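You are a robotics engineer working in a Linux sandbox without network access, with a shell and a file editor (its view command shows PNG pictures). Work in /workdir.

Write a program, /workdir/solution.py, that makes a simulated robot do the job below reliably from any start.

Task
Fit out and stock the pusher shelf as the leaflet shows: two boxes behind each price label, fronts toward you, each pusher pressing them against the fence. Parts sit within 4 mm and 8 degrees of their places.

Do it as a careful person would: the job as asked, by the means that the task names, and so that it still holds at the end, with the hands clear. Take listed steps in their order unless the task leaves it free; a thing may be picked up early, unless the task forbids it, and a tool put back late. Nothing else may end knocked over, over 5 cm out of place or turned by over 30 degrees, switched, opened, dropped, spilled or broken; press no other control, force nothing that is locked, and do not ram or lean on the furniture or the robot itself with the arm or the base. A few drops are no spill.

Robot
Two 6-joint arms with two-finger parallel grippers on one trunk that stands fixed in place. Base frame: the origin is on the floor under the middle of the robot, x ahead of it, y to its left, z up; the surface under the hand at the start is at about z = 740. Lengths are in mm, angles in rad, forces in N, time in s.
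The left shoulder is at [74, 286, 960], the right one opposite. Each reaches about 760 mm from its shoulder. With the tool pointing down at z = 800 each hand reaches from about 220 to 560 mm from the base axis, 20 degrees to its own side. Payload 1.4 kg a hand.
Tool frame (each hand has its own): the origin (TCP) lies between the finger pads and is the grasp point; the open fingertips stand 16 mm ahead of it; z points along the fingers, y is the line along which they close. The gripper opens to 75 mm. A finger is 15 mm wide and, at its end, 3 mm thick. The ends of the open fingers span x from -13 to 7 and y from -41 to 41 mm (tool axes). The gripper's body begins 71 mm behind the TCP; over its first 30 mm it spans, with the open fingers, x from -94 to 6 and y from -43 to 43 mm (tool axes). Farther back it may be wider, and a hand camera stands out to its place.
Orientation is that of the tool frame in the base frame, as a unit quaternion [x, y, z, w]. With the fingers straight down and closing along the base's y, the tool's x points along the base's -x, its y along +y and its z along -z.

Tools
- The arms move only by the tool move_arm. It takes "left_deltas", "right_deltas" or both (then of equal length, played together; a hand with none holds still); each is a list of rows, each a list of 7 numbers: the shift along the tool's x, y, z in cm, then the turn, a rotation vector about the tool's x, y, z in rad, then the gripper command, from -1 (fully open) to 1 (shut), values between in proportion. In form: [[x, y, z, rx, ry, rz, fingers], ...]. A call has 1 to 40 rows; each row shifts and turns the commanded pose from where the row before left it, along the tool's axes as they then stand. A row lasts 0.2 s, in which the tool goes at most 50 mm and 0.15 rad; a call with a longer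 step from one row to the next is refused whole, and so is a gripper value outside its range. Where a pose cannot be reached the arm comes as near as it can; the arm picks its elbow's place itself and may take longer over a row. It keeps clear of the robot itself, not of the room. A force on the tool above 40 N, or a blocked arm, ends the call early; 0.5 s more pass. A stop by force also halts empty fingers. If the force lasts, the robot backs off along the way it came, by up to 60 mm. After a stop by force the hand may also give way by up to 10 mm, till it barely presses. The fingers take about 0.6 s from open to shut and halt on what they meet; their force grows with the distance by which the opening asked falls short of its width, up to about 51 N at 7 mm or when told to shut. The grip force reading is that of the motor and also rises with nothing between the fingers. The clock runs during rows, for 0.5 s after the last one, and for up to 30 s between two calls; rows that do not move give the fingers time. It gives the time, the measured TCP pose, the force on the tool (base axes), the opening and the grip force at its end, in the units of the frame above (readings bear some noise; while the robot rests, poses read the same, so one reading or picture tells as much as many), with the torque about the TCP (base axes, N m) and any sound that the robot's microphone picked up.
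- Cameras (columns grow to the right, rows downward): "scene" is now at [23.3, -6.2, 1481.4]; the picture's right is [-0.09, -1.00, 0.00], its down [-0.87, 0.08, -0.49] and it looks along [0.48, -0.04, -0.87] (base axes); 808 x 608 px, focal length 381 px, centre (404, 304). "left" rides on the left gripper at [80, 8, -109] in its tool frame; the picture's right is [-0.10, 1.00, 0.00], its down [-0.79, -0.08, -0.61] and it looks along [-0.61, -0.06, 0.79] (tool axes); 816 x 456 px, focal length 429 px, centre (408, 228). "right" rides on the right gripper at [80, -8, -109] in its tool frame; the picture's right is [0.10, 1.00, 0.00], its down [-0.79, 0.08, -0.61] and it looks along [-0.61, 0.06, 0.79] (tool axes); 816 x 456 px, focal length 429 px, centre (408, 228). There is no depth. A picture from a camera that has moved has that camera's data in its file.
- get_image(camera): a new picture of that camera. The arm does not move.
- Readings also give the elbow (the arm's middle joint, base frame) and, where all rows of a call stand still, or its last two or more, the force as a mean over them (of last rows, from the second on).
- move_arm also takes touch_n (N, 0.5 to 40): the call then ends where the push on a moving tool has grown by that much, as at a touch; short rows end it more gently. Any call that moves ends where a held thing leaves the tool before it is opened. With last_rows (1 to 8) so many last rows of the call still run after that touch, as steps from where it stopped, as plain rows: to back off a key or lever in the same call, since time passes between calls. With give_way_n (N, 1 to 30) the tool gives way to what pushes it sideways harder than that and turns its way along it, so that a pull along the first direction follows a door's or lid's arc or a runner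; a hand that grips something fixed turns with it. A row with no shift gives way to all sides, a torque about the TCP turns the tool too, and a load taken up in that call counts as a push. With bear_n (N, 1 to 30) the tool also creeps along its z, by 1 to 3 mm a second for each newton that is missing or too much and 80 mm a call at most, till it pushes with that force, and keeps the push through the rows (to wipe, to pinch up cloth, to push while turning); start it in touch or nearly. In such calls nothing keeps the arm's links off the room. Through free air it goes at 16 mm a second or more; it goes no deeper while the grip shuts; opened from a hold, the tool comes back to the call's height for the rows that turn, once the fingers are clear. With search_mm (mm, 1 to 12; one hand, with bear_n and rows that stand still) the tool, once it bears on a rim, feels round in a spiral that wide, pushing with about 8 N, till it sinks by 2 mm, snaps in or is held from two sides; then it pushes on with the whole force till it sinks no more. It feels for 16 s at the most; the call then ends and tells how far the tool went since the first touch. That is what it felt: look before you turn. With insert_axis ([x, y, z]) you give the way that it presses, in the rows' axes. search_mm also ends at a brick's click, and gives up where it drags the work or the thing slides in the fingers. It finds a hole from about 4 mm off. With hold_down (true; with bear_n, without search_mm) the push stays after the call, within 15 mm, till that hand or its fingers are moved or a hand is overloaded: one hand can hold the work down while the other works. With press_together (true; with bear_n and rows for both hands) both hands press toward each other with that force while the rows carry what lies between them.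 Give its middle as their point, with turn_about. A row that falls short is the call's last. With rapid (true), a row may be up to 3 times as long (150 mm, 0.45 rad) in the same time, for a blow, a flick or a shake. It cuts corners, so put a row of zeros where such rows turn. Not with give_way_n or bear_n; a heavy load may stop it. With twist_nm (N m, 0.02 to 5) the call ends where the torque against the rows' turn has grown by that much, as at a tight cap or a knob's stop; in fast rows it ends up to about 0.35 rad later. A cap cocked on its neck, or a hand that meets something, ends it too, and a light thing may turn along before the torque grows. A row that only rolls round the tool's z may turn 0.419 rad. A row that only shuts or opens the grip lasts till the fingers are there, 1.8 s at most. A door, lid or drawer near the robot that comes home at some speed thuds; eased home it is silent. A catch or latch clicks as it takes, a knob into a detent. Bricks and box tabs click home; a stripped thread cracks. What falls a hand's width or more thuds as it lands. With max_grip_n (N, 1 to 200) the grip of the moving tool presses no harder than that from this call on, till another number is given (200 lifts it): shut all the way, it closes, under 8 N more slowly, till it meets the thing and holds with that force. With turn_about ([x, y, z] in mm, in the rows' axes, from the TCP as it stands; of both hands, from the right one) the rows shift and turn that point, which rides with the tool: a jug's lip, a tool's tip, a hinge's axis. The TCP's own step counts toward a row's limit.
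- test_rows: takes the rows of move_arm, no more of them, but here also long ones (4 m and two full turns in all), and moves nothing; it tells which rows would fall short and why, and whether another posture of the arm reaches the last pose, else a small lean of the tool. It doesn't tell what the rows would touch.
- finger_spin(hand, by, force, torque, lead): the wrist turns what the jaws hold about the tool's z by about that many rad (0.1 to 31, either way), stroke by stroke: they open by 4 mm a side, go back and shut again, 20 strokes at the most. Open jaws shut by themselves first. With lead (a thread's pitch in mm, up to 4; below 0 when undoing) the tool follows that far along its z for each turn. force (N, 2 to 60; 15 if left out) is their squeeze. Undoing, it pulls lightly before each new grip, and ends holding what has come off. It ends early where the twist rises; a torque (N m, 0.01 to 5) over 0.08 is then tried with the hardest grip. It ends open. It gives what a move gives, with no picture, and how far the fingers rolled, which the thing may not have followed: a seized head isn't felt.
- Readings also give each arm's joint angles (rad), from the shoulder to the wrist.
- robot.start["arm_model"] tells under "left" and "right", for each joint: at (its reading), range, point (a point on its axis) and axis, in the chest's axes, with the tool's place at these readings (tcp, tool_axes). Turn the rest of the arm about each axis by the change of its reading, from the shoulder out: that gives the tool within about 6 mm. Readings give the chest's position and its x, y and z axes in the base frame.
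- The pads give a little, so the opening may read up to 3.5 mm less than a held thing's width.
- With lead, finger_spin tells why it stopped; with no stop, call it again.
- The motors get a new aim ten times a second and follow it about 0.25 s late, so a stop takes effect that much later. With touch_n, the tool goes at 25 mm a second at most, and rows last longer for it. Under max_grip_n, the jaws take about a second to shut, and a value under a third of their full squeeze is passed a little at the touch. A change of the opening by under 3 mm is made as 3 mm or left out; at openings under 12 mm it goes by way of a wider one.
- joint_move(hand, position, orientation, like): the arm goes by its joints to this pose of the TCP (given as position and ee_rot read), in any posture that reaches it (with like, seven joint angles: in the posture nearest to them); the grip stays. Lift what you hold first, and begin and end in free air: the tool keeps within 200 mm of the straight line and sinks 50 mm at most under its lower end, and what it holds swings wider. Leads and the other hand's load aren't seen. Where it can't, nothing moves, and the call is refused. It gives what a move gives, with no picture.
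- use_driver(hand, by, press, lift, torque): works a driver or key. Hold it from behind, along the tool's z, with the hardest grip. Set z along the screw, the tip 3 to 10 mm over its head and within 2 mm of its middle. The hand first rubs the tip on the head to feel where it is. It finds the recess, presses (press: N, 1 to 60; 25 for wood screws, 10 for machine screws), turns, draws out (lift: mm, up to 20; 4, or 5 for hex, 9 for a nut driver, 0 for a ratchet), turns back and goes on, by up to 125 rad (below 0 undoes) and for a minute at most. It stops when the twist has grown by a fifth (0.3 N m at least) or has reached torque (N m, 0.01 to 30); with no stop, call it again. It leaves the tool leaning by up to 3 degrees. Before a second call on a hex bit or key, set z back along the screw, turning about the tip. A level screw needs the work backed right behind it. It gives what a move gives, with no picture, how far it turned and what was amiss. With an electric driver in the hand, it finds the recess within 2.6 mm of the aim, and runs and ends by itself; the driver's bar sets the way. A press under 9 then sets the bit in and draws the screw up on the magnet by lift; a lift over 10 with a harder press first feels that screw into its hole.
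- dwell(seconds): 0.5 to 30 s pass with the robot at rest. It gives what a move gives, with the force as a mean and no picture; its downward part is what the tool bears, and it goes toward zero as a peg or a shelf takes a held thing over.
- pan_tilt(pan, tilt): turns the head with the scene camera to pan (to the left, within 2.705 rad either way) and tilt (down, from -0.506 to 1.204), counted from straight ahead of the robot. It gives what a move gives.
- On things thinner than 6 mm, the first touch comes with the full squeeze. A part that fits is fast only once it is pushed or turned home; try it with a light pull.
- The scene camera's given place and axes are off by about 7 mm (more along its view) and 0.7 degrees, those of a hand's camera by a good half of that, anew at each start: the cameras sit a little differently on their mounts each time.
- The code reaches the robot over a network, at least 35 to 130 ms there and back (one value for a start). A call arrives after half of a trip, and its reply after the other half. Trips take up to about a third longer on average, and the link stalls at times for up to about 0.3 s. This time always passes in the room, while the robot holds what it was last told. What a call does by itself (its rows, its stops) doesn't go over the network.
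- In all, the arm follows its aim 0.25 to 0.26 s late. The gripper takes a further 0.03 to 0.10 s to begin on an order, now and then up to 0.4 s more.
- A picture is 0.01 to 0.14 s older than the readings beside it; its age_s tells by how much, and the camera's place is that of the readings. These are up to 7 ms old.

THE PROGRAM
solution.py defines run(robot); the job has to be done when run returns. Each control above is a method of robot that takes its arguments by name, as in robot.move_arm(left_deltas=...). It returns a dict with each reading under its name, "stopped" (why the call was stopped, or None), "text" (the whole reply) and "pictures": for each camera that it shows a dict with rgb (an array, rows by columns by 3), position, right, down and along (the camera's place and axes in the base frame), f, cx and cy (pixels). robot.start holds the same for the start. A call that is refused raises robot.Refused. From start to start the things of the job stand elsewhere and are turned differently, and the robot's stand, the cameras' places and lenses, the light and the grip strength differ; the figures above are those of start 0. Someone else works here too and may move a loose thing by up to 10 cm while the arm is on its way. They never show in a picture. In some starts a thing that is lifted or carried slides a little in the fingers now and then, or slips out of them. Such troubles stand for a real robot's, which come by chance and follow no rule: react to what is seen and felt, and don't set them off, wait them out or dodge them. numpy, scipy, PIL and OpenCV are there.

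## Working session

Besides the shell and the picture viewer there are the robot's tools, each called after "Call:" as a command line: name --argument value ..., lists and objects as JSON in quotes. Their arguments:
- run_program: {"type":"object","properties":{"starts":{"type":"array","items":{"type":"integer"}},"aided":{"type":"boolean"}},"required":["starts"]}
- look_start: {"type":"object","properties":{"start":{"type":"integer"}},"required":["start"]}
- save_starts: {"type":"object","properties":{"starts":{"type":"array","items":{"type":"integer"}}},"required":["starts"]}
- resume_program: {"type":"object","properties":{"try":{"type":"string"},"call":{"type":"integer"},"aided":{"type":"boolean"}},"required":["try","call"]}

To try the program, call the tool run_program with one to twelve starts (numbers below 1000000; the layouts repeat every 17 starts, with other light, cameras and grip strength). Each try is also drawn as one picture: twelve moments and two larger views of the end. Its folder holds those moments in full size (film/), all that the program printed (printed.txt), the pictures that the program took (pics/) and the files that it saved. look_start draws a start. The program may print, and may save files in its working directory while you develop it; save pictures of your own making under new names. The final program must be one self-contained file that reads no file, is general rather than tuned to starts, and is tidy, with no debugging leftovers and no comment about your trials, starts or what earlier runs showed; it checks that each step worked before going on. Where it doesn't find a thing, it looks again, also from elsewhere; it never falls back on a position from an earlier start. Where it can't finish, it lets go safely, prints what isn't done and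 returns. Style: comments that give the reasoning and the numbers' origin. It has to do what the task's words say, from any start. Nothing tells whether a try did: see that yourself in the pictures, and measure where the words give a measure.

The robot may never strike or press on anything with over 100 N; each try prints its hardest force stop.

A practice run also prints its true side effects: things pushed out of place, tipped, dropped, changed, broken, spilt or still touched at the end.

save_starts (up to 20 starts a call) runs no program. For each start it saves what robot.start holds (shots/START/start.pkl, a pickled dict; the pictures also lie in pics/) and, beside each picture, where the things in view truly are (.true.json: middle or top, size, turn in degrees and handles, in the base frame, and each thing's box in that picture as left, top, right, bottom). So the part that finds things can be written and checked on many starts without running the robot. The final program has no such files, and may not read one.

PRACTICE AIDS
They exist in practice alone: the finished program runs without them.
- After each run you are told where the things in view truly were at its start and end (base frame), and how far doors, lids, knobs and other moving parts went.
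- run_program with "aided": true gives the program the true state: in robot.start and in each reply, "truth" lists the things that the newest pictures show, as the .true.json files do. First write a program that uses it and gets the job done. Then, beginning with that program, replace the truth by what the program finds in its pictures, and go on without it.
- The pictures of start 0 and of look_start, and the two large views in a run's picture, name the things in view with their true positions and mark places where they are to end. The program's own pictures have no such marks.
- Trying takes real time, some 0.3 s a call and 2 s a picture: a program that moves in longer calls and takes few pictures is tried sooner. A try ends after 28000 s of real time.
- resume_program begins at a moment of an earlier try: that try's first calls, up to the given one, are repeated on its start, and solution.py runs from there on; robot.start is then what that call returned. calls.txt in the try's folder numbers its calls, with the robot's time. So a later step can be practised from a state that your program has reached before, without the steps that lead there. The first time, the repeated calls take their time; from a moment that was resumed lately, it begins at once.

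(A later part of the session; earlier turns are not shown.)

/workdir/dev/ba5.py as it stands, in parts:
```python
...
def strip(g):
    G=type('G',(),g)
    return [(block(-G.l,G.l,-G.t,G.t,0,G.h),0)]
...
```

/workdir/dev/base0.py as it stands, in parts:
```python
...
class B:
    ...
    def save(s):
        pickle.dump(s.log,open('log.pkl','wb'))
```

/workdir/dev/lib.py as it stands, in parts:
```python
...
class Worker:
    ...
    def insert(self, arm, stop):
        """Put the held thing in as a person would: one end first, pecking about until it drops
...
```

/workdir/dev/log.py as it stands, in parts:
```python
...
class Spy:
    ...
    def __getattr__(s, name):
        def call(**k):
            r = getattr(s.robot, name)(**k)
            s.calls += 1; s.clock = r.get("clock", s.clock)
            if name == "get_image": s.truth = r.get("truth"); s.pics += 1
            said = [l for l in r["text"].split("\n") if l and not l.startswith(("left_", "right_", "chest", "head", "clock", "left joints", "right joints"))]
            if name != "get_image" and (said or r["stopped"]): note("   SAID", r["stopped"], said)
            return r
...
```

```bash
cd /workdir; cat dev/pics.sh dev/mont.py; python3 - <<'E'
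import sys; sys.path.insert(0,'dev')
from PIL import Image
fs=['runs/021_start56/o0032.jpg','runs/021_start56/o0036.jpg','runs/021_start56/o0040.jpg','runs/021_start42/o0034.jpg']
ims=[Image.open(f) for f in fs]; w,h=ims[0].size
M=Image.new('RGB',(2*w,2*h))
for k,i in enumerate(ims): M.paste(i,((k%2)*w,(k//2)*h))
M.save('/tmp/a.png')
E
```

```text
#!/bin/bash
# pics.sh [run dir or ''] glob [cols] [scale]
d=${1:-$(ls -d /workdir/runs/* | tail -1)}
cd $d; python3 -c "
import sys,glob;sys.path.insert(0,'/workdir/dev')
from mont import mont
from PIL import Image
f=sorted(sum((glob.glob(g) for g in '$2'.split()),[]));mont([Image.open(x).convert('RGB') for x in f],cols=${3:-2},scale=${4:-1},labels=f)"
import pickle,sys,numpy as np
from PIL import Image,ImageDraw
def mont(ims,out='/tmp/a.png',cols=3,scale=1.0,labels=None):
    ims=[Image.fromarray(i) if isinstance(i,np.ndarray) else i for i in ims]
    ims=[i.resize((int(i.width*scale),int(i.height*scale)),Image.LANCZOS) for i in ims]
    w=max(i.width for i in ims);h=max(i.height for i in ims)
    W=Image.new('RGB',(w*min(cols,len(ims)),h*((len(ims)+cols-1)//cols)))
    for k,i in enumerate(ims):
        W.paste(i,((k%cols)*w,(k//cols)*h))
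        if labels: ImageDraw.Draw(W).text(((k%cols)*w+3,(k//cols)*h+3),str(labels[k]),fill=(255,255,0))
    W.save(out)
```

View /tmp/a.png

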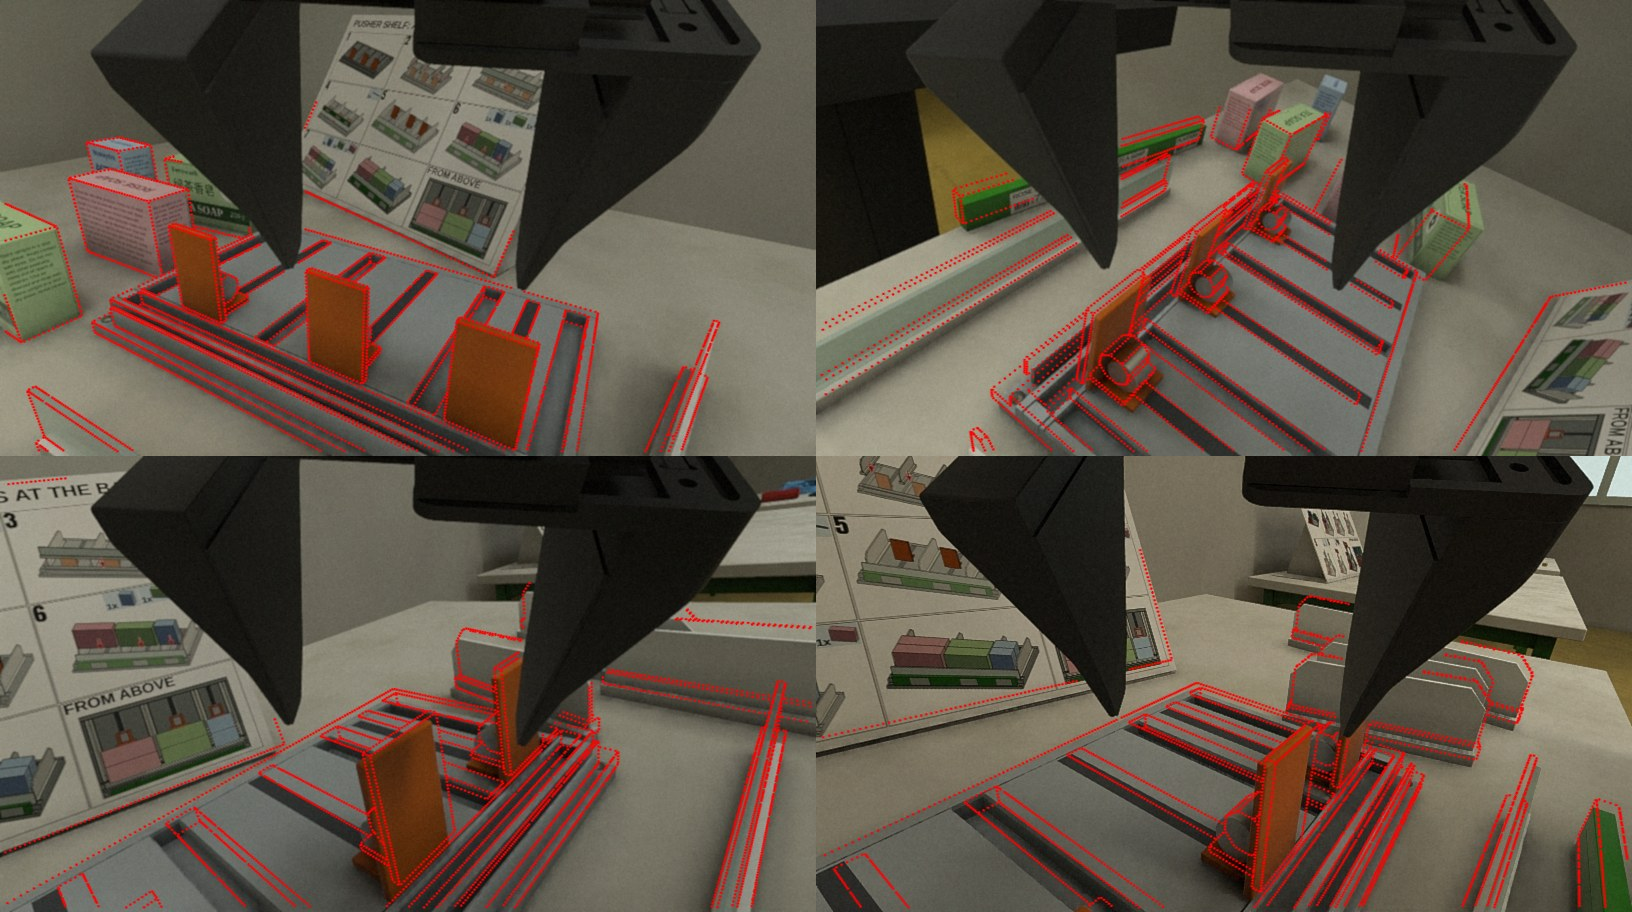

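```bash
cd /workdir; python3 - <<'E'
import re,glob,numpy as np
v=[]
for f in sorted(glob.glob('runs/02[01]_start*/log.txt')):
    if '021_start42' in f or '021_start56' in f: continue
    for l in open(f):
        if '  look ' in l:
            m=np.array([(float(a),int(b)) for a,b in re.findall(r'[a-z]{2}(\d\.\d\d)/(\d+)',l)]).reshape(-1,2)
            if len(m): v.append((m[:,0]@m[:,1]/m[:,1].sum(),m[:,1].sum(),f,l[:150]))
            else: v.append((0,0,f,l[:150]))
a=np.array([x[0] for x in v]); print(len(a),np.histogram(a,np.arange(0,0.8,0.05))[0])
print(np.percentile([x[1] for x in v],[0,1,5,25,50]))
for x in sorted(v)[:14]: print(round(x[0],2),x[2][5:16],x[3].strip())
E
grep -v "  look\|RESTING\|   slide\|   bias\|at grip\|   room" runs/021_start45/log.txt | cut -c1-200 | awk '/front tea/{p=1} p' | head -40; cat runs/021_start45/printed.txt | head -20
```

```text
1696 [  5   0   0   2   6   6   6  69  53 250 353 468 313 134  30]
[  0.   121.95 236.75 561.   807.5 ]
0 020_start35 [451 697]   look r  corr [0. 0. 0. 0. 0. 0.] true-est [ 3.1 -0.2  4.1] dyaw -0.4 tilt 5 (est 6) w=2.2
0 020_start35 [453 698]   look r  corr [0. 0. 0. 0. 0. 0.] true-est [ 3.1 -1.5  2.6] dyaw -0.2 tilt 1 (est 1) w=2.2
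0 021_start43 [828 1163]   look l  corr [0. 0. 0. 0. 0. 0.] true-est [ 1.  -1.6 -5.7] dyaw 0.8 tilt 2 (est 3) w=41.7
0 021_start43 [832 1166]   look l  corr [0. 0. 0. 0. 0. 0.] true-est [ 0.6 -1.7 -5.3] dyaw 0.2 tilt 4 (est 1) w=41.7
0.0 020_start37 [596 969]   look l ro0.00/115 corr [0. 0. 0. 0. 0. 0.] true-est [88.1 31.   0. ] dyaw 0.7 tilt 0 (est 0) w=68.0
0.15 020_start37 [245 443]   look r sh0.19/425 di0.05/61 di0.12/244 corr [0. 0. 0. 0. 0. 0.] true-est [13.9  0.6 13.1] dyaw 0.2 tilt 3 (est 0) w=2.0
0.19 020_start35 [865 1306]   look l te0.19/176 corr [0. 0. 0. 0. 0. 0.] true-est [-2.4  1.6  0. ] dyaw 0.2 tilt 0 (est 0) w=74.9
0.21 020_start37 [703 1135]   look r sh0.00/16 pu0.06/63 pu0.35/62 te0.25/100 corr [0. 0. 0. 0. 0. 0.]  w=0.0
0.22 021_start45 [1221 1744]   look l sh0.12/28 pu0.31/31 di0.25/19 pl0.14/46 te0.25/91 corr [0. 0. 0. 0. 0. 0.] true-est [-6.9 -4.9  1. ] dyaw 1.3 tilt 11 (est 10) w=
0.23 020_start39 [21 64]   look r sh0.20/827 pu0.25/104 pu0.21/135 pu0.19/172 st0.18/114 ro0.29/27 te0.38/60 te0.23/61 fe0.30/277 corr [0. 0. 0. 0. 0. 0.]  w=75.0
0.23 020_start38 [494 785]   look l sh0.25/83 fe0.27/19 st0.22/31 te0.22/158 corr [0. 0. 0. 0. 0. 0.] true-est [ 2.  -0.5  0. ] dyaw 0.4 tilt 0 (est 0) w=72.8
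0.23 020_start36 [9 29]   look l sh0.19/1083 pu0.20/128 pu0.32/124 ro0.19/38 ro0.16/129 te0.37/101 te0.36/108 fe0.32/294 corr [0. 0. 0. 0. 0. 0.]  w=75.2
0.24 020_start40 [332 553]   look l sh0.19/87 pu0.26/88 pu0.27/110 di0.23/126 corr [0. 0. 0. 0. 0. 0.] true-est [-4.4 -5.9 -4.5] dyaw 0.2 tilt 1 (est 1) w=41.8
0.27 021_start58 [14 31]   look l sh0.24/802 pu0.24/202 pu0.27/138 pu0.32/110 st0.30/139 te0.01/38 fe0.27/254 di0.70/34 di0.54/48 corr [0. 0. 0. 0. 0. 0.]  w=75.0
[558 836] STEP front tea box
[558 836] leg left tea [454.2 325.4 740.    0.    0.  -75.7] [  0.   0.  66. 180.  20. 180.] 0 goal [508.2  27.3 762.   -0.    0.  -90.8]
[585 874] peck -5 0.0 [ 1.04  2.52 42.66  1.89  4.21 56.67]
[587 877] levelled [ 7.41  4.11 48.84  7.43  5.95 49.79]
[592 884] down [-5.66  4.55 14.54 -5.61  4.8  17.69]
[593 886]    SAID stopped in row 11 (left hand): the arm was blocked; the commanded pose is now the measured one ['stops so far: 1', 'stopped in row 11 (left hand): the arm was blocked; the commanded 
[594 887]    SAID None ['stops so far: 1']
[595 888]    SAID None ['stops so far: 1']
[596 889]    SAID None ['stops so far: 1']
[597 890]    SAID None ['stops so far: 1']
[598 895]    SAID None ['stops so far: 1']
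[599 896]    SAID None ['stops so far: 1']
[600 896]    SAID None ['stops so far: 1']
[601 897]    SAID None ['stops so far: 1']
[603 898]    SAID None ['stops so far: 1']
[604 899]    SAID None ['stops so far: 1']
[606 901]    SAID None ['stops so far: 1']
[607 902]    SAID None ['stops so far: 1']
[608 902]    SAID None ['stops so far: 1']
[609 904]    SAID None ['stops so far: 1']
[610 905]    SAID None ['stops so far: 1']
[611 906]    SAID None ['stops so far: 1']
[612 908]    SAID None ['stops so far: 1']
[613 912]    SAID None ['stops so far: 1']
[614 912]    SAID None ['stops so far: 1']
[615 912]    found tea 0.31 False
[615 912] TILTED {'name': 'tea soap box', 'centre': [473.0, 280.0, 806.0], 'size': [118.0, 42.0, 82.0], 'yaw': -73.0, 'tilt': 32, 'foot_top_z': [740.0, 872.0]}
[615 912]   OFF tea None true-est [44.4  4.2 11.7] dyaw 0.8 tilt 32 (est 1)
[615 912] survey: pushers [np.float64(134.5), np.float64(134.5), np.float64(134.5)] missing []
[616 917]    SAID None ['stops so far: 1']
[617 918]    SAID None ['stops so far: 1']
[619 920]    SAID None ['stops so far: 1']
[620 921]    SAID None ['stops so far: 1']
[622 924]    SAID None ['stops so far: 1']
[623 924]    SAID None ['stops so far: 1']
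[624 924]    NOT THERE tea [475.9 295.7 753.2   0.1  -0.9 -48.2]
[625 928]    SAID None ['stops so far: 1']
[626 929]    SAID None ['stops so far: 1']
[628 933]    SAID None ['stops so far: 1']
[629 933]    SAID None ['stops so far: 1']
front tea box: stopped in row 11 (left hand): the arm was blocked; the commanded pose is now the measured one
front tea box: no clear way for the hand
back rose box: the rose did not go all the way down
back tea box: the tea did not find its way in
back tea box: the fingers met something
Not done: release the tea pusher, release the plaster pusher
real 1487 cpu 332 calls 1387
```

```bash
cd /workdir; sed -i 's/"left joints", "right joints"))\]/"left joints", "right joints", "stops so far"))]/' dev/log.py; for f in runs/021_start*/log.txt; do sed -i "/SAID None \['stops so far: [0-9]*'\]/d" $f; done; awk '/STEP front tea/{p=1} p' runs/021_start45/log.txt | cut -c1-230 | head -26; ls runs/021_start45 | grep -E "o0(5[5-9]|6[0-2])" | tr '\n' ' '
```

```text
[558 836] STEP front tea box
[558 836] leg left tea [454.2 325.4 740.    0.    0.  -75.7] [  0.   0.  66. 180.  20. 180.] 0 goal [508.2  27.3 762.   -0.    0.  -90.8]
[562 848]   look l sh0.54/318 di0.71/145 di0.79/20 di0.74/27 fe0.64/220 st0.72/114 ro0.71/110 ro0.67/117 te0.71/80 te0.56/100 corr [ 0.02 -0.11 -0.46 -0.04  0.09 -0.07] true-est [0.1 1.3 0. ] dyaw -0.1 tilt 0 (est 0) w=67.8
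[565 850]   look l sh0.51/270 di0.69/109 fe0.58/147 st0.72/72 ro0.72/50 ro0.66/183 te0.70/119 te0.60/100 corr [-0.   -0.48 -0.13 -0.01 -0.01  0.  ] true-est [0.2 1.5 0. ] dyaw -0.1 tilt 0 (est 0) w=67.8
[570 856]    at grip [ 0.01  1.14 -0.81 -0.36  0.16  0.07] 0.63
[573 859]    bias [-0.3  -0.11  0.03 -0.07 -0.24 -0.09] opening 41.8
[576 866]    RESTING 1.8
[579 868]    RESTING 5.9
[581 869]    slide [-0.1  -0.22] 0.29 0.63
[581 869]   look l sh0.72/36 pu0.27/54 pu0.72/71 di0.82/112 di0.85/53 corr [ 1.26 -2.1   0.59  0.29  0.29  0.  ] true-est [-3.5 -1.4 -1.3] dyaw 0.2 tilt 2 (est 1) w=41.8
[581 869]    room 0.4 0.43
[585 874] peck -5 0.0 [ 1.04  2.52 42.66  1.89  4.21 56.67]
[587 877] levelled [ 7.41  4.11 48.84  7.43  5.95 49.79]
[592 884] down [-5.66  4.55 14.54 -5.61  4.8  17.69]
[593 886]    SAID stopped in row 11 (left hand): the arm was blocked; the commanded pose is now the measured one ['stops so far: 1', 'stopped in row 11 (left hand): the arm was blocked; the commanded pose is now the measured one']
[602 897]    slide [ 6.49 14.8 ] 1.43 17.76
[602 897]   look l sh0.40/128 di0.73/107 fe0.00/22 ro0.70/171 te0.65/96 corr [-0.4   0.83  0.04 -0.19 -0.16  0.06] true-est [18.   3.  15.7] dyaw -0.3 tilt 51 (est 1) w=41.8
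[605 899]    slide [ 5.84 15.9 ] 1.01 1.93
[605 899]   look l sh0.31/178 pu0.61/24 di0.74/117 fe0.00/93 st0.00/36 ro0.09/38 ro0.74/154 te0.63/82 corr [-0.23 -0.07  0.16 -0.03 -0.09  0.05] true-est [18.3  2.6 15.4] dyaw 0.0 tilt 52 (est 0) w=41.8
[615 912]    found tea 0.31 False
[615 912] TILTED {'name': 'tea soap box', 'centre': [473.0, 280.0, 806.0], 'size': [118.0, 42.0, 82.0], 'yaw': -73.0, 'tilt': 32, 'foot_top_z': [740.0, 872.0]}
[615 912]   OFF tea None true-est [44.4  4.2 11.7] dyaw 0.8 tilt 32 (est 1)
[615 912] survey: pushers [np.float64(134.5), np.float64(134.5), np.float64(134.5)] missing []
[618 918]   look l sh0.43/122 pu0.74/51 pu0.66/32 di0.68/137 di0.86/49 fe0.55/56 ro0.73/87 ro0.68/78 te0.53/63 pl0.61/143 te0.27/138 corr [-1.08 -1.23 -0.09 -0.05 -0.13 -0.14] true-est [ 13.6 -10.5  11.7] dyaw -4.2 tilt 32 (est 1)
[621 921]   look l sh0.46/56 pu0.49/40 pu0.66/31 pu0.64/29 di0.38/86 di0.82/23 di0.79/63 fe0.58/99 st0.73/49 ro0.62/104 ro0.83/49 te0.67/80 pl0.67/85 te0.31/168 corr [ 0.2   0.02  0.3   0.06  0.07 -0.04] true-est [ 11.8 -10.8  11.
[624 924]   look l sh0.41/80 pu0.68/40 di0.51/94 fe0.61/110 st0.77/19 ro0.79/79 ro0.58/93 te0.51/43 pl0.62/151 te0.19/177 corr [-0.06 -0.48 -0.22  0.02  0.02  0.04] true-est [  7.3 -10.6  11.7] dyaw -25.6 tilt 32 (est 1) w=49.8
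o0555.jpg o0558.jpg o0562.jpg o0565.jpg o0581.jpg o0602.jpg o0605.jpg o0615.jpg o0618.jpg o0621.jpg o0624.jpg o0627.jpg 
```

```bash
cd /workdir; dev/pics.sh runs/021_start45 'o0581.jpg o0602.jpg o0618.jpg o0615.jpg' 2 0.9; sed -n 585,596p runs/021_start45/calls.txt | cut -c1-250
```

```text
585 874.0 s move_arm
586 874.8 s move_arm
587 877.0 s move_arm
588 878.8 s move_arm
589 879.9 s move_arm
590 880.7 s move_arm
591 881.6 s move_arm
592 883.6 s move_arm
593 886.3 s move_arm
594 887.0 s move_arm
595 888.0 s move_arm
596 889.4 s move_arm
```

View /tmp/a.png

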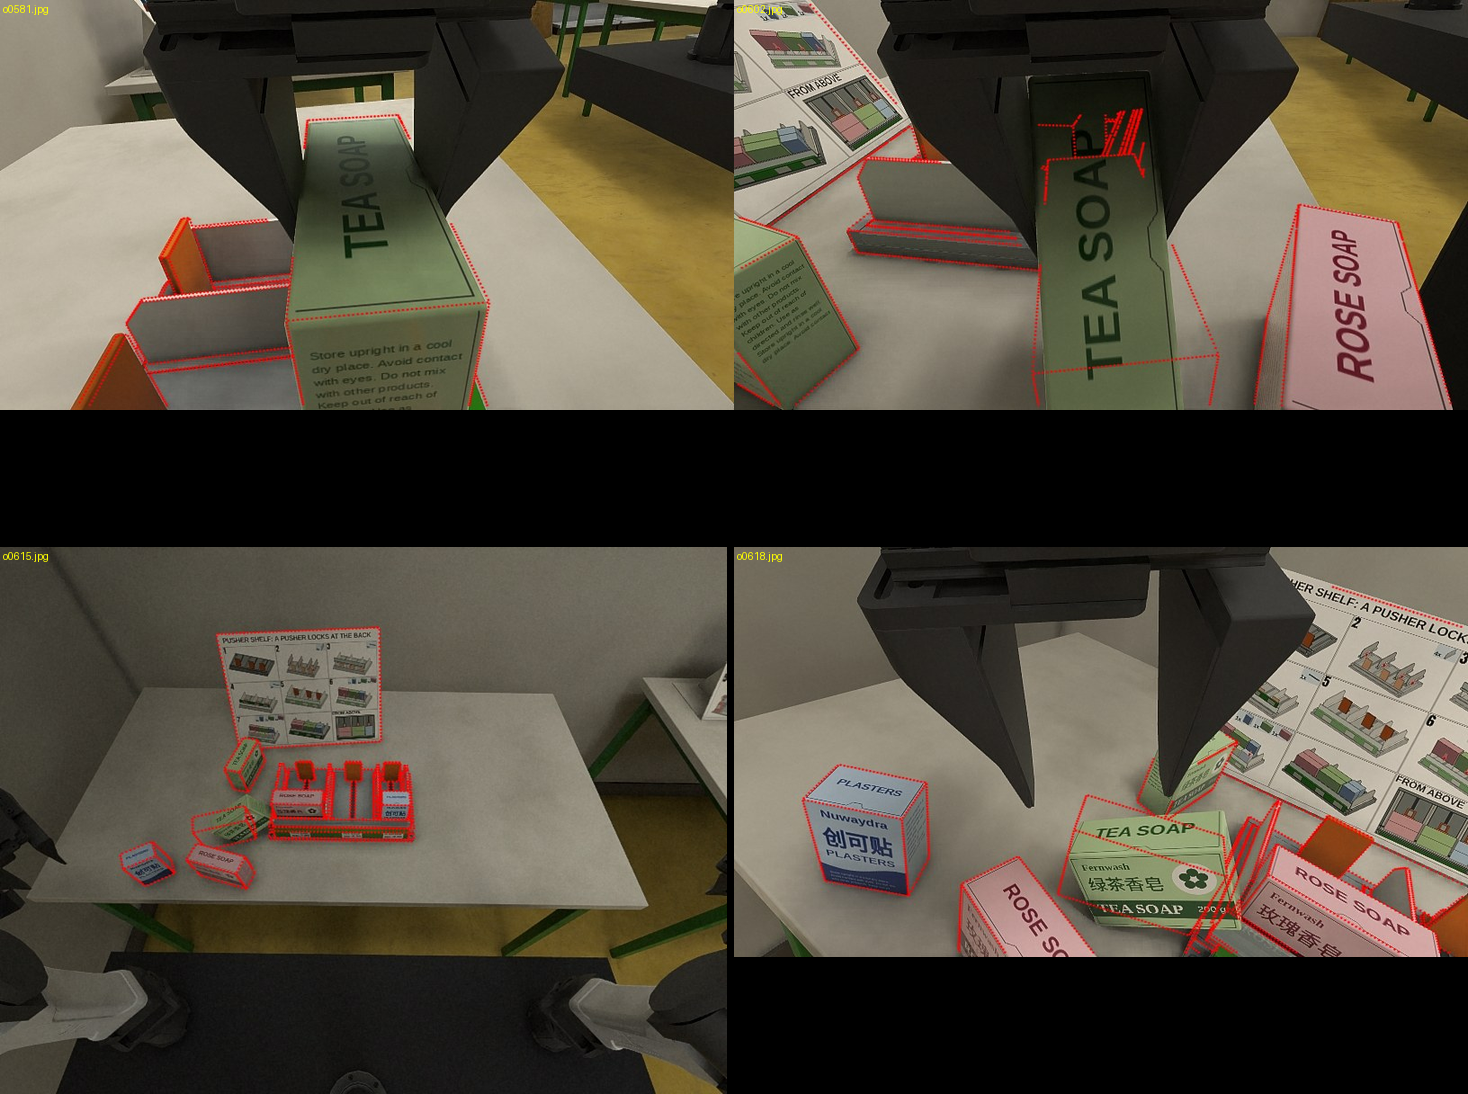

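```bash
cd /workdir; grep -v "  look [lr] sh\|RESTING" runs/021_start50/log.txt | cut -c1-200 | head -24; echo; awk '/STEP back tea/{p=1} p' runs/021_start52/log.txt | grep -v "RESTING\|   bias\|at grip\|   room" | sed 's/ sh0.*corr/ corr/' | cut -c1-200 | head -50
```

```text
[6 7]    found tea 0.45 False
[6 7]    found plaster 0.49 False
[6 7] shelf [506.2  -2.6 740.    0.    0.   -0.1] [506.   0. 740.   0.   0.   0.]
[6 7]   OFF strip None true-est [-0.2 -4.6 -0. ] dyaw 0.2 tilt 0 (est 0)
[6 7]   OFF rose None true-est [-1.  -4.1  0. ] dyaw 0.5 tilt 0 (est 0)
[6 7]   OFF rose None true-est [ 0.7 -4.9 -0. ] dyaw 1.0 tilt 0 (est 0)
[6 7]   OFF tea None true-est [ 2.2 -4.4  0. ] dyaw 0.7 tilt 0 (est 0)
[6 7]   OFF plaster None true-est [ 2.7 -4.4 -0. ] dyaw 0.6 tilt 0 (est 0)
[6 7]   OFF fence None true-est [-0.2 -4.4 -0. ] dyaw 0.3 tilt 0 (est 0)
[6 7]   OFF divider None true-est [ 4.3 -0.1 -0. ] dyaw -0.0 tilt 0 (est 0)
[6 7]   OFF divider None true-est [-4.1 -0.6 -0. ] dyaw -0.1 tilt 0 (est 0)
[6 7]   OFF divider None true-est [-4.5 -0.4 -0. ] dyaw -0.4 tilt 0 (est 0)
[6 7]   OFF divider None true-est [-4.9 -0.9 -0. ] dyaw 0.5 tilt 0 (est 0)
[6 7] survey: pushers [np.float64(-0.0), np.float64(0.0), np.float64(0.0)] missing []
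[11 24]    fingers 0.58
[35 59]    fingers 0.71
[52 89] survey: pushers [np.float64(-0.0), np.float64(0.0), np.float64(0.0)] missing []
[75 128]   look l te0.34/199 pl0.46/145 corr [-0.12 -0.19 -0.27  0.04 -0.02  0.  ] true-est [ 0.5 -1.6  0. ] dyaw -0.0 tilt 0 (est 0) w=74.9
[79 132]   look l ro0.47/170 te0.51/44 te0.42/169 pl0.42/67 pl0.71/43 corr [ 0.07 -0.05 -0.38  0.05  0.03 -0.04] true-est [ 0.4 -2.3  0. ] dyaw 0.9 tilt 0 (est 0) w=74.9
[79 132]    NOT THERE tea [718.  284.2 740.    0.   -0.  -94. ]
[96 158]   look r st0.54/154 di0.66/88 di0.79/112 di0.75/94 di0.63/278 corr [ 1.15  0.58 -0.41 -0.09  0.17  0.07] true-est [1.  0.1 0. ] dyaw -0.0 tilt 0 (est 0) w=74.9
[99 160]   look r st0.66/70 di0.68/148 di0.69/198 di0.66/175 di0.57/249 corr [ 0.51 -0.1  -0.8   0.03  0.15 -0.02] true-est [-1.6 -0.1  0. ] dyaw -0.3 tilt 0 (est 0) w=74.9
[103 164]   look r st0.69/73 di0.67/157 di0.71/160 di0.60/265 corr [ 0.2  -0.14  0.35  0.02  0.01 -0.04] true-est [-1.3  0.5  0. ] dyaw 0.5 tilt 0 (est 0) w=74.9
[107 168]   look r di0.58/262 di0.83/64 corr [ 0.01 -0.09  0.11  0.03  0.04  0.  ] true-est [-1.4  0.9  0. ] dyaw 0.2 tilt 0 (est 0) w=74.9

[824 1158] STEP back tea box
[824 1158] leg left tea [668.2 417.7 740.    0.   -0.  -60.4] [-15.    0.   74.2 180.  -20.   -0. ] -15 relay [371.9 207.8 740.    0.    0.  -90. ]
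[829 1168]   look l te0.54/133 corr [ 0.18 -0.27 -0.5   0.03  0.06 -0.01] true-est [-1.6  0.1  0. ] dyaw 0.3 tilt 0 (est 0) w=74.9
[833 1172]   look l te0.51/188 corr [ 0.    0.03 -0.24  0.01  0.    0.01] true-est [-3.2 -1.7  0. ] dyaw 0.4 tilt 0 (est 0) w=74.9
[848 1191]    slide [ 1.09 -4.94] 0.1 5.19
[848 1191]   look l corr [ 0.04  0.55 -0.83  0.09 -0.02  0.1 ] true-est [-3.5  3.6  8.4] dyaw 0.1 tilt 1 (est 1) w=42.5
[857 1203] survey: pushers [np.float64(134.5), np.float64(134.5), np.float64(134.5)] missing []
[857 1203] STEP back tea box
[857 1203] leg left tea [374.2 208.8 736.2  -0.   -0.  -90.1] [-15.   0.  66. 180. -20.  -0.] 0 goal [592.3  74.4 763.8   5.   -0.  -89.9]
[862 1210]   look l corr [ 0.19  0.45  0.03  0.02 -0.02 -0.05] true-est [0.8 2.9 3.8] dyaw -0.2 tilt 0 (est 0) w=68.4
[865 1213]   look l corr [-0.25 -0.23  0.3  -0.04 -0.08 -0.01] true-est [0.8 1.3 3.8] dyaw -0.5 tilt 0 (est 0) w=68.4
[883 1233]    slide [ 0.3  -1.44] -0.22 1.68
[883 1233]   look l corr [-1.56  0.03  0.37  0.04 -0.24  0.04] true-est [0.4 1.8 6.1] dyaw -0.1 tilt 5 (est 6) w=41.8
[887 1238] peck -5 0.0 [-5.12  5.45 43.1  -4.17  5.32 57.97]
[889 1241] levelled [ 0.29  4.61 38.76  0.3   4.21 39.92]
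[894 1247] down [-0.69  1.02  6.66 -0.69  1.3   7.4 ]
[895 1249] pushed [-1.69  0.2   5.55 -1.69  0.23  6.35]
[896 1252] pushed [-2.39  0.66  5.38 -2.39  0.55  6.52]
[903 1260]    slide [ 0.19 -0.89] -0.11 1.02
[903 1260]   look l corr [ 0.39 -0.51  0.83  0.05  0.04 -0.02] true-est [2.1 3.4 5.4] dyaw 0.1 tilt 1 (est 1) w=41.8
[913 1272]   OFF tea None true-est [ 1.9 -0.7  4.8] dyaw 0.2 tilt 0 (est 1)
[913 1272] survey: pushers [np.float64(134.5), np.float64(134.5), np.float64(134.5)] missing []
[916 1277]   look l corr [-0.8   0.19  1.03  0.15 -0.08 -0.09] true-est [-1.3 -4.9  4.8] dyaw 0.1 tilt 0 (est 1) w=49.9
[916 1277] STEP back tea box
[916 1277] leg left tea [382.6 205.8 735.2  -0.6   0.1 -90. ] [  0.   0.  66. 180. -10.  -0.] 0 goal [599.9  74.4 765.6  10.   -0.  -89.9]
[920 1284]   look l corr [ 0.04  0.42  0.21 -0.07 -0.06  0.04] true-est [1.4 1.7 4.8] dyaw -0.3 tilt 0 (est 1) w=67.7
[923 1287]   look l corr [-0.18 -0.26  0.77  0.04 -0.01  0.02] true-est [0.5 1.1 4.8] dyaw 0.1 tilt 0 (est 1) w=67.7
[940 1306]    slide [ 1.97 -8.29] -1.17 9.75
[940 1306]   look l corr [-0.72  0.7   0.13 -0.07 -0.21 -0.08] true-est [-0.3  1.2 -2.8] dyaw -0.3 tilt 10 (est 10) w=41.8
[944 1309]    slide [ 1.21 -3.85] -2.36 5.86
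[944 1309]   look l corr [ 0.38  0.44  0.38 -0.05  0.05 -0.02] true-est [1.5 1.6 2.1] dyaw -0.2 tilt 10 (est 10) w=41.8
[948 1313]    slide [ 1.66 -3.03] -1.52 2.22
[948 1313]   look l corr [ 0.56 -0.22 -0.52 -0.04  0.12 -0.09] true-est [1.1 1.6 1.4] dyaw -0.9 tilt 11 (est 10) w=41.8
[952 1318] peck -5 0.0 [-5.48  7.17 39.77 -4.57  7.05 54.2 ]
[954 1321] levelled [-1.13  2.61 30.47 -1.13  2.6  31.33]
[957 1324] down [-0.19  0.07 -0.09 -0.19 -0.26 -0.34]
[961 1328]   look l corr [ 0.04 -0.03 -0.69  0.08  0.13  0.08] true-est [0.4 0.1 1.8] dyaw -0.5 tilt 0 (est 0) w=49.9
[961 1328] placed (np.float64(0.6604143555277706), np.int64(170)) [ 1.47 21.12 -1.83 -0.13  0.22 -0.5 ]
[964 1334] survey: pushers [np.float64(134.5), np.float64(134.5), np.float64(134.5)] missing []
[964 1334] STEP release the rose pusher
[969 1346]   look l corr [-1.55 -1.32  0.81  0.08 -0.24 -0.02]  w=0.0
[973 1350] shove left [ 5.66 -0.62  4.07] [12.6  0.2 -0.2]
[974 1351] shove left [ 4.15 -0.11  4.03] [-8.7  1.3  0.4]
[975 1352] shove left [ 3.04 -0.78  3.89] [ 1.  -0.9  0. ]
[976 1353] shove left [-12.18  -0.62  -4.97] [-12.4  -0.3  -0.3]
[980 1360] survey: pushers [np.float64(76.6), np.float64(134.5), np.float64(134.5)] missing []
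[980 1360] STEP release the tea pusher
[985 1369]   look l corr [-0.94 -1.03 -0.78  0.17 -0.1   0.06]  w=0.0
[989 1374] shove left [ 4.52 -0.11  2.85] [ 6.9 -1.1  0.3]
[990 1375] shove left [ 2.92 -0.16  3.89] [ 6.4 -0.9  0.5]
```

```bash
cd /workdir; cat src/e_planning.py
```

```text
# ------------------------------------------------------------------ room to move

TIGHT, ROOMY, WIDE = 1, 6, 14                   # clearances: the least, the wanted, and in travel


def skin(solids, gap=7):
    """Points along the edges of eight-cornered solids, and more thinly over their faces."""
    points = []
    for corners in solids:
        cube = corners.reshape(2, 2, 2, 3)
        counts = [int(np.linalg.norm(np.diff(cube, axis=k), axis=-1).max() / gap) + 1 for k in range(3)]
        index = np.indices(np.add(counts, 1)).reshape(3, -1).T
        outer = ((index == 0) | (index == counts)).sum(1)
        share = (index / counts)[(outer > 1) | ((outer == 1) & ((index % 3 == 0).sum(1) > 1))]
        weights = np.stack([1 - share, share], -1)
        points.append(np.einsum("ni,nj,nk,ijkc->nc", *weights.swapaxes(0, 1), cube))
    return np.vstack(points)


@functools.cache
def hand_points(opening):
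    return skin(hand_solids(opening))


@functools.cache
def own_points(kind):
    return skin([block(*zip(s.min(0), s.max(0))) for s in SHAPES[kind].solids])


def solids_of(things):
    return [put(t.T, s) for t in things for s in t.shape.solids]


class Relief:
    """Heights of solids that stand on the table, grown by a clearance. What is clear of them
    can also rise straight up."""

    CORNER, CELLS = np.array([-100, -850]), np.array([1100, 1700])      # a cell is 1 mm wide

    def __init__(self, solids):
        height = np.full(self.CELLS, TABLE, np.float32)
        for corners in solids:
            cells = self.cells(corners)
            low, high = cells.min(0), cells.max(0) + 1
            inside = cv2.fillConvexPoly(np.zeros(high - low, np.uint8),
                                        cv2.convexHull((cells - low)[:, ::-1].astype(np.int32)), 1) > 0
            faces = ConvexHull(corners).equations
            faces = faces[faces[:, 2] > 0.3]
            xy = self.CORNER + low + np.argwhere(inside)
            top = (-(xy @ faces[:, :2].T + faces[:, 3]) / faces[:, 2]).min(1)
            patch = height[low[0]:high[0], low[1]:high[1]]
            patch[inside] = np.maximum(patch[inside], top)
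        self.heights = {c: cv2.dilate(height, np.ones((2 * c + 1,) * 2)) for c in (TIGHT, ROOMY, WIDE)}

    def cells(self, points):
        return (points[..., :2] - self.CORNER + 0.5).astype(int).clip(0, self.CELLS - 1)

    def gap(self, T, points, clearance=TIGHT):
        """For each pose, how high the lowest of its points stays above the relief."""
        P = put_all(T, points)
        at = self.cells(P)
        return (P[..., 2] - self.heights[clearance][at[..., 0], at[..., 1]]).min(-1)


# The robot's own stand: its plate, the post of the head and the feet of the arms.
STAND = [block((-80, 160), (-425, 425), (TABLE, 895)), block((-80, 0), (-45, 45), (TABLE, 1500))]
STAND += [block((0, 125), (300 * s - 60, 300 * s + 60), (TABLE, 1000)) for s in (-1, 1)]


def detours(arm, q):
    """Postures above q by which a move can leave it or come to it."""
    T = links(arm.side, q)[3]
    out = T[:3, 3] * [1, 1, 0] - [60, 300 * arm.side, 0]
    out /= np.linalg.norm(out)
    found = [q]
    for up in (40, 90, 160):
        for back in (0, 15, 35, 60, 100, -40):
            raised = solve_joints(arm.side, pose(np.array([0, 0, up]) - back * out) @ T)
            if joint_room(raised) > 0.03:
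                found.append(raised)
                break
    return found + [q - [0, angle, 0, 0, 0, 0] for angle in (0.2, 0.45)]


def route(arm, goal, points, relief):
    """Postures that take the points of hand and load to the goal posture, or None. Only near its
    two ends may the way come closer to things than the wide clearance."""
    ends = np.array([arm.true_links(q)[3] for q in (arm.q, goal)])
    # Where the hand now is, it may well seem to touch what it has just left; it must not get deeper.
    least = min(relief.gap(ends[0], points) - 1, 0)

    def clear(a, b):
        q = a + (b - a) * np.linspace(0, 1, int(np.abs(b - a).sum() / 0.03) + 2)[:, None]
        T = arm.true_links(q)[3]
        far = np.minimum(*(np.abs((T - end)[:, :2]).dot([150, 150, 150, 1]).max(1) for end in ends)) > 25
        return (relief.gap(T, points) > (least if a is arm.q else 0)).all() and (relief.gap(T[far], points, WIDE) > (30 if arm.held else WIDE)).all()

    starts = [q for q in detours(arm, arm.q) if clear(arm.q, q)]
    goals = [q for q in detours(arm, goal) if clear(q, goal)]
    for a, b in sorted(itertools.product(starts, goals),
                       key=lambda p: np.linalg.norm(np.diff([arm.q, *p, goal], axis=0), axis=1).sum()):
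        for middle in ([], [(a + b) / 2 - [0, 0.3, 0, 0, 0, 0]]):
            way = [a] + middle + [b]
            if all(map(clear, way, way[1:])):
                return [q for q, last in zip(way + [goal], [arm.q] + way) if q is not last]
    return None


def looks_at(arm, target, distances):
    """Reachable tool poses whose camera has the target in the part of its picture that the
    fingers leave free."""
    ray = arm.mount[:3, :3] @ [0, -0.27, 0.96]
    T = np.array([pose(target) @ turn(2, yaw * DEG) @ turn(1, -tilt * DEG) @ turn(0, roll * DEG) @ DOWN
                  @ pose(-arm.mount[:3, 3] - distance * ray)
                  for yaw in range(-180, 180, 20) for tilt in (-20, 0, 15, 30)
                  for roll in (-30, -15, 0, 15, 30) for distance in distances])
    return T[arm.room(T) > 0.1]


# ------------------------------------------------------------------ choosing grips

# Ways to pinch: quarter turns from closing across the thickness, the width between the pads,
# offsets along the thing, and the height of the TCP. Fence and strip are taken high, so that the
# fingertips stay above the shelf's walls and the fingers' thick part above the dividers.
PINCHES = {
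    "divider": [(0, 2.9, (0, 25, 50), 49)],
    "fence": [(0, 3.6, range(0, 100, 10), 44)],
    "strip": [(0, 10.8, range(0, 100, 15), 30)],
    "rose": [(0, 42, (0, 15, 30, 42), 66)],
    "tea": [(0, 42, (0, 15, 30, 42), 66)],
    "plaster": [(0, 40, (0, 12), 74), (1, 66, (0,), 76)],
}
PICK_PLAY = (26, 14)                            # by how much the fingers open beyond the width
RISE = 45                                       # lifts the fingertips clear of any of these things
RELAY_COST = 6                                  # of setting a thing down on the way, as against awkward grips
TIP = 15                                        # from the TCP to the fingertips
SLANTS = tuple(s * a for a in range(10, 41, 5) for s in (-1, 1))


class Grip:
    """The tool's pose in a thing's axes as it takes hold (`take`) and once the thing lies flat
    between the pads (`T`). The two differ for a slanted pinch, which lengthens the reach: it has
    one pad over a top edge and the other fingertip against a face."""

    def __init__(self, kind, quarters, width, offset, height, tilt, slant=0):
        top = SHAPES[kind].high[2]
        self.width, self.tilt, self.slant, self.depth = width, tilt, slant, top - height + TIP - 0.55 * abs(slant)
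        self.edge = turn(2, quarters * np.pi / 2) @ shift(offset, np.sign(slant) * width / 2, top)
        self.take, self.T, self.span = self.pose_at(slant), self.pose_at(0), self.span_at(slant)
        self.release = max(width + (8 if width > 20 else 4), 13)     # the gripper skips narrower ones
        self.cost = (offset / 45) ** 2 + (tilt / 30) ** 2 + abs(slant) / 2 + quarters % 2

    def span_at(self, slant):
        return (self.width + self.depth * np.sin(np.abs(slant) * DEG)) / np.cos(slant * DEG)

    def pose_at(self, slant):
        return (self.edge @ turn(0, slant * DEG) @ shift(0, -np.sign(self.slant) * self.span_at(slant) / 2, TIP - self.depth)
                @ turn(1, -self.tilt * DEG) @ DOWN)

    def held_at(self, opening):
        """The tool's pose on the thing; the opening tells how much of a slant is left."""
        slants = np.linspace(0, self.slant, 36)
        return self.pose_at(slants[np.abs(self.span_at(slants) - opening).argmin()])


@functools.cache
def grips_for(kind, slants=(0,)):
    """`slants` are angles by which the pads may miss lying flat on the thing."""
    return [Grip(kind, quarters + half, width, offset, height, tilt, slant)
            for quarters, width, offsets, height in PINCHES[kind] for half in (0, 2)
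            for offset in sorted({s * o for o in offsets for s in (-1, 1)})
            for tilt in (-30, -25, -20, -10, 0, 10, 20, 30, 40, 50) for slant in slants]


def hover(arm, T, rise):
    """Tool poses above T, and the lean (degrees) that they need to stay in reach, or inf."""
    leans = np.array([0, 6, 12, 18])
    T = T[..., None, :, :]
    above = pose(T[..., :3, 3] + [0, 0, rise], (turn(1, -leans * DEG) @ T)[..., :3, :3])
    reached = arm.room(above) > 0.05
    first = reached.argmax(-1)
    return (np.take_along_axis(above, first[..., None, None, None], -3)[..., 0, :, :],
            np.where(reached.any(-1), leans[first], np.inf))


class Stop:
    """A pose T at which a thing is taken or left; the hand comes to it from `rise` above and
    `beyond` farther from the robot. A box is slid on from there to `end`."""

    def __init__(self, T, rise=RISE, beyond=0, cost=0.0, exact=False, end=None):
        self.T, self.rise, self.beyond, self.cost, self.exact, self.end = T, rise, beyond, cost, exact, end


def reach_costs(arm, poses, holds, rise, exact=False):
    """Cost of each tool pose on a thing (columns) at each pose of it (rows); inf where out of reach."""
    T = poses[:, None] @ np.array(holds)
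    room = arm.room(T)
    cost = np.full(room.shape, np.inf)
    ok = room > 0.06
    cost[ok] = 0.15 / room[ok] + hover(arm, T[ok], rise)[1] * (1000 if exact else 0.15)
    return np.where(cost < 100, cost, np.inf)


class Planner:
    """Finds how to bring one thing to a goal among the others, by way of the table if it has to
    change hands or be turned further than a wrist can."""

    def __init__(self, arms, thing, others, ground):
        self.arms, self.thing, self.ground = arms, thing, ground
        self.others, self.itself = Relief(others), Relief(solids_of([thing]))

    def access(self, arm, T, rise, opening):
        """Cost of the closeness to other things on the way down to T; inf if the hand touches."""
        above = hover(arm, T, rise)[0]
        way, points = np.array([blend(T, above, k) for k in (0, 0.3, 0.6, 1)]), hand_points(round(opening))
        if self.others.gap(way, points).min() < 2:
            return np.inf
        return 2 * (self.others.gap(way, points, ROOMY).min() < 10)

    def opening(self, arm, grip):
        """The widest opening with which the hand gets astride the thing, and its cost."""
        T = self.thing.T @ grip.take
        for k, play in enumerate(PICK_PLAY):
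            opening = min(grip.span + play, 75)
            if self.itself.gap(T, hand_points(round(opening))) > 2:
                cost = self.access(arm, T, RISE, opening) + k
                if cost < np.inf:
                    return opening, cost
        return 0, np.inf

    def leaving(self, arm, grip, stop):
        """Cost of letting go at a stop."""
        if self.itself.gap(self.thing.T @ grip.T, hand_points(60)) < 2:
            return np.inf
        return self.access(arm, stop.T @ grip.T, stop.rise, grip.release)

    def ways(self, grips, stops=None):
        """The cheapest (cost, arm, grip, stop) to let go at one of the stops; without stops, to
        take the thing where it is."""
        found, holds = [], [g.T if stops else g.take for g in grips]
        places = stops or [Stop(self.thing.T)]
        for arm in self.arms:
            costs = np.vstack([reach_costs(arm, s.T[None], holds, s.rise, s.exact) + s.cost for s in places])
            costs += [g.cost + arm.mishaps[g] for g in grips]
            done = set()
            for k in np.argsort(costs, None)[:np.isfinite(costs).sum()]:
                stop, grip = places[k // len(grips)], grips[k % len(grips)]
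                if grip not in done and len(done) < 200:
                    extra = self.leaving(arm, grip, stop) if stops else self.opening(arm, grip)[1]
                    if extra < np.inf:
                        found.append((costs.flat[k] + extra, arm, grip, stop))
                        done.add(grip)
        return sorted(found, key=lambda way: way[0])

    def spots(self):
        """Free poses on the part of the table that is known to be there."""
        low, high = self.ground.min(0), self.ground.max(0)
        T = standing(*np.mgrid[low[0]:high[0]:22, low[1]:high[1]:40, 0:2 * np.pi:np.pi / 8].reshape(3, -1))
        shape = self.thing.shape
        foot = block(*zip(shape.low[:2], shape.high[:2]), [0])
        rim = ConvexHull(self.ground).equations
        corners = put_all(T, foot)[..., :2]
        T = T[(corners @ rim[:, :2].T + rim[:, 2] < 0).all((1, 2))]
        base = skin([block(*zip(shape.low[:2] - 8, shape.high[:2] + 8), (0, 1))])
        return T[self.others.gap(T, base, ROOMY) > -1]

    def first_leg(self, goals, limit):
        """The cost of getting to one of the goals, and the hand, grip and stop of the first carry
        toward it, or None. No way by the table is sought that would cost more than the limit."""
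        grips = grips_for(self.thing.kind)
        takes, gives = self.ways(grips), self.ways(grips, goals)
        if not takes and self.thing.kind in LANES:
            takes = self.ways(grips_for(self.thing.kind, SLANTS))
        direct = [(a[0] + b[0], *b[1:]) for a in takes for b in gives if a[1:3] == b[1:3]]
        best = min(direct, key=lambda way: way[0], default=None)
        limit = min(limit, best[0]) if best else limit
        if takes and gives and limit > takes[0][0] + gives[0][0] + RELAY_COST:
            return self.relay(takes, gives, limit) or best
        return best

    def relay(self, takes, gives, limit):
        """The cost, hand and grip among `takes`, and the spot on the table, that best lead on to `gives`."""
        spots = self.spots()
        legs = [np.hstack([reach_costs(way[1], spots, [way[2].T], RISE) + way[0] for way in ways[:60]])
                for ways in (takes, gives)]
        # Clearance is dear to work out, so it is added only for the pair that looks best so far.
        checked = [np.zeros(leg.shape, bool) for leg in legs]
        for _ in range(1500):
            total = legs[0].min(1) + legs[1].min(1) + RELAY_COST
            if not len(total) or total.min() >= limit:
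                break
            at = total.argmin()
            pair = [leg[at].argmin() for leg in legs]
            if all(c[at, k] for c, k in zip(checked, pair)):
                return total[at], *takes[pair[0]][1:3], Stop(spots[at])
            for leg, c, k, ways in zip(legs, checked, pair, (takes, gives)):
                if not c[at, k]:
                    _, arm, grip, _ = ways[k]
                    leg[at, k] += self.access(arm, spots[at] @ grip.T, RISE, min(grip.width + PICK_PLAY[0], 75))
                    c[at, k] = True
        return None

    def shove(self, distance, overrun):
        """The hand and the two tool poses between which its shut fingers move a pusher by this
        distance along its track, or None. The fingertips reach 16 mm down its plate. The soft arm
        has to be sent beyond the mark, and springs on by up to `overrun` when the pusher gives."""
        lean, aside, roll = np.mgrid[0:51:7, -30:31:15, -105:106:35].reshape(3, -1) * DEG
        T = self.thing.T @ shift(z=78) @ turn(1, -lean) @ turn(0, aside) @ turn(2, roll) @ DOWN @ shift(z=-15)
        points, backs, sign = hand_points(0), np.arange(6, 44, 2), np.sign(distance)
        clear = np.array([self.itself.gap(shift(-sign * b) @ T, points, ROOMY) > 0 for b in backs])
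        back = backs[clear.argmax(0)]
        starts = shift(-sign * back) @ T
        ends = shift(distance + sign * ROOMY) @ starts
        # The farther back the tips have to stay, the more of a ramp the finger is to the plate's edge.
        costs = np.where(clear.any(0), back / 4 + 2 * (lean ** 2 + aside ** 2), np.inf)
        found = []
        for arm in self.arms:
            reach = costs + np.maximum(*(reach_costs(arm, P, [pose()], 35)[:, 0] for P in (starts, shift(overrun) @ ends)))
            for k in np.argsort(reach)[:min(np.isfinite(reach).sum(), 150)]:
                way = np.array([blend(starts[k], ends[k], share) for share in np.linspace(0, 1, 12)])
                if self.others.gap(way, points, ROOMY).min() > 4:
                    found.append((reach[k], arm, starts[k], ends[k]))
                    break
                if self.others.gap(way, points).min() > 1:
                    found.append((reach[k] + 5, arm, starts[k], ends[k]))
        return min(found, key=lambda way: way[0])[1:] if found else None


def seat_goals(shelf, kind, y=0):
    """Where a part sits in the shelf. Dividers and the fence fit either way round. Each is brought
    down on the side of its seat that is away from the pushers, which stand only 3 mm from the fence."""
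    x, yaws, beyond = {"divider": (POCKET_X, (0, 180), 8), "fence": (FENCE_X, (-90, 90), -14),
                       "strip": (RIB_X, (-90,), -5)}[kind]
    return [Stop(shelf.T @ standing(x, y, yaw * DEG, FLOOR), 30, beyond, exact=True) for yaw in yaws]


def lane_goals(shelf, kind, front):
    """Where a box may be lowered into its lane, to end with its front at x = front. At the end of
    the arm's reach it leans toward the robot, far less than the 24 degrees at which it would tip."""
    half, height = SHAPES[kind].high[1:]

    def at(gap, lean):
        return (shelf.T @ shift(front + gap + height * np.sin(lean * DEG), LANES[kind], DECK)
                @ turn(1, -lean * DEG) @ standing(half, 0, -np.pi / 2, 0))

    return [Stop(at(gap, lean), 64, 0, lean / 3 + gap / 10, True, at(0, 0))
            for lean in (0, 5, 10, 15) for gap in (0, 6, 17)]
```

```bash
cd /workdir; awk '/STEP release the tea/{p=1} p' runs/021_start52/log.txt | grep -v "RESTING" | sed 's/ sh0.*corr/ corr/' | cut -c1-200 | head -22; grep -v "  look\|RESTING\|OFF" runs/021_start50/log.txt | cut -c1-150 | sed -n 7,30p; ls runs/021_start50 | grep -E "o00(6|7)" | tr '\n' ' '; dev/pics.sh runs/021_start50 'o007[0-9].jpg' 2 1
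```

```text
[980 1360] STEP release the tea pusher
[985 1369]   look l corr [-0.94 -1.03 -0.78  0.17 -0.1   0.06]  w=0.0
[989 1374] shove left [ 4.52 -0.11  2.85] [ 6.9 -1.1  0.3]
[990 1375] shove left [ 2.92 -0.16  3.89] [ 6.4 -0.9  0.5]
[991 1376] shove left [ 1.34 -0.42  4.42] [-10.6   3.8   0.6]
[995 1382]   OFF tea front tea box true-est [-0.3  5.4 -0. ] dyaw 1.0 tilt 0 (est 0)
[995 1382]   OFF tea back tea box true-est [ -3.5 -36.6   0. ] dyaw 1.0 tilt 0 (est 0)
[995 1382] survey: pushers [np.float64(76.6), np.float64(76.6), np.float64(134.5)] missing []
[995 1382] STEP release the plaster pusher
[1000 1394]   look r corr [-0.13 -0.4   0.26  0.08 -0.13 -0.16]  w=0.0
[1004 1398] shove right [ 8.41 -1.57  5.04] [13.9  6.1 -1. ]
[1005 1399] shove right [-2.32  0.28 -0.21] [ 5.3  1.6 -0.5]
[1009 1407]   OFF tea front tea box true-est [-0.3  5.4 -0. ] dyaw 1.0 tilt 0 (est 0)
[1009 1407]   OFF tea back tea box true-est [ -3.5 -36.6   0. ] dyaw 1.0 tilt 0 (est 0)
[1009 1407] survey: pushers [np.float64(76.6), np.float64(76.6), np.float64(72.6)] missing []
[52 89] survey: pushers [np.float64(-0.0), np.float64(0.0), np.float64(0.0)] missing []
[79 132]    NOT THERE tea [718.  284.2 740.    0.   -0.  -94. ]
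[112 177]    found tea 0.46 False
[121 191]    NOT THERE tea [717.4 284.6 740.    0.    0.  -93.2]
[124 197]    found tea 0.5 False
[134 212]    NOT THERE tea [717.2 284.3 740.    0.    0.  -93.3]
[138 218]    found tea 0.49 False
[147 232]    NOT THERE tea [716.8 284.4 740.    0.    0.  -93.3]
[150 238]    found tea 0.48 False
[161 254]    NOT THERE tea [717.  284.7 740.    0.    0.  -93.2]
[165 261]    found tea 0.48 False
[174 275]    NOT THERE tea [716.6 285.  740.    0.    0.  -93.1]
[177 281]    found tea 0.49 False
[186 295]    NOT THERE tea [717.1 284.6 740.    0.    0.  -93.1]
[190 302]    found tea 0.47 False
[201 318]    NOT THERE tea [716.4 284.5 740.    0.    0.  -93.2]
[204 324]    found tea 0.49 False
[213 338]    NOT THERE tea [716.2 284.7 740.    0.    0.  -93.2]
[216 344]    found tea 0.48 False
[225 358]    NOT THERE tea [716.7 284.4 740.    0.    0.  -93.2]
[229 364]    found tea 0.5 False
[239 379]    NOT THERE tea [716.5 285.6 740.    0.    0.  -94.8]
[242 385]    found tea 0.46 False
[253 400]    NOT THERE tea [716.5 284.6 740.    0.    0.  -93.2]
o0063.jpg o0066.jpg o0069.jpg o0072.jpg o0075.jpg o0079.jpg 
```

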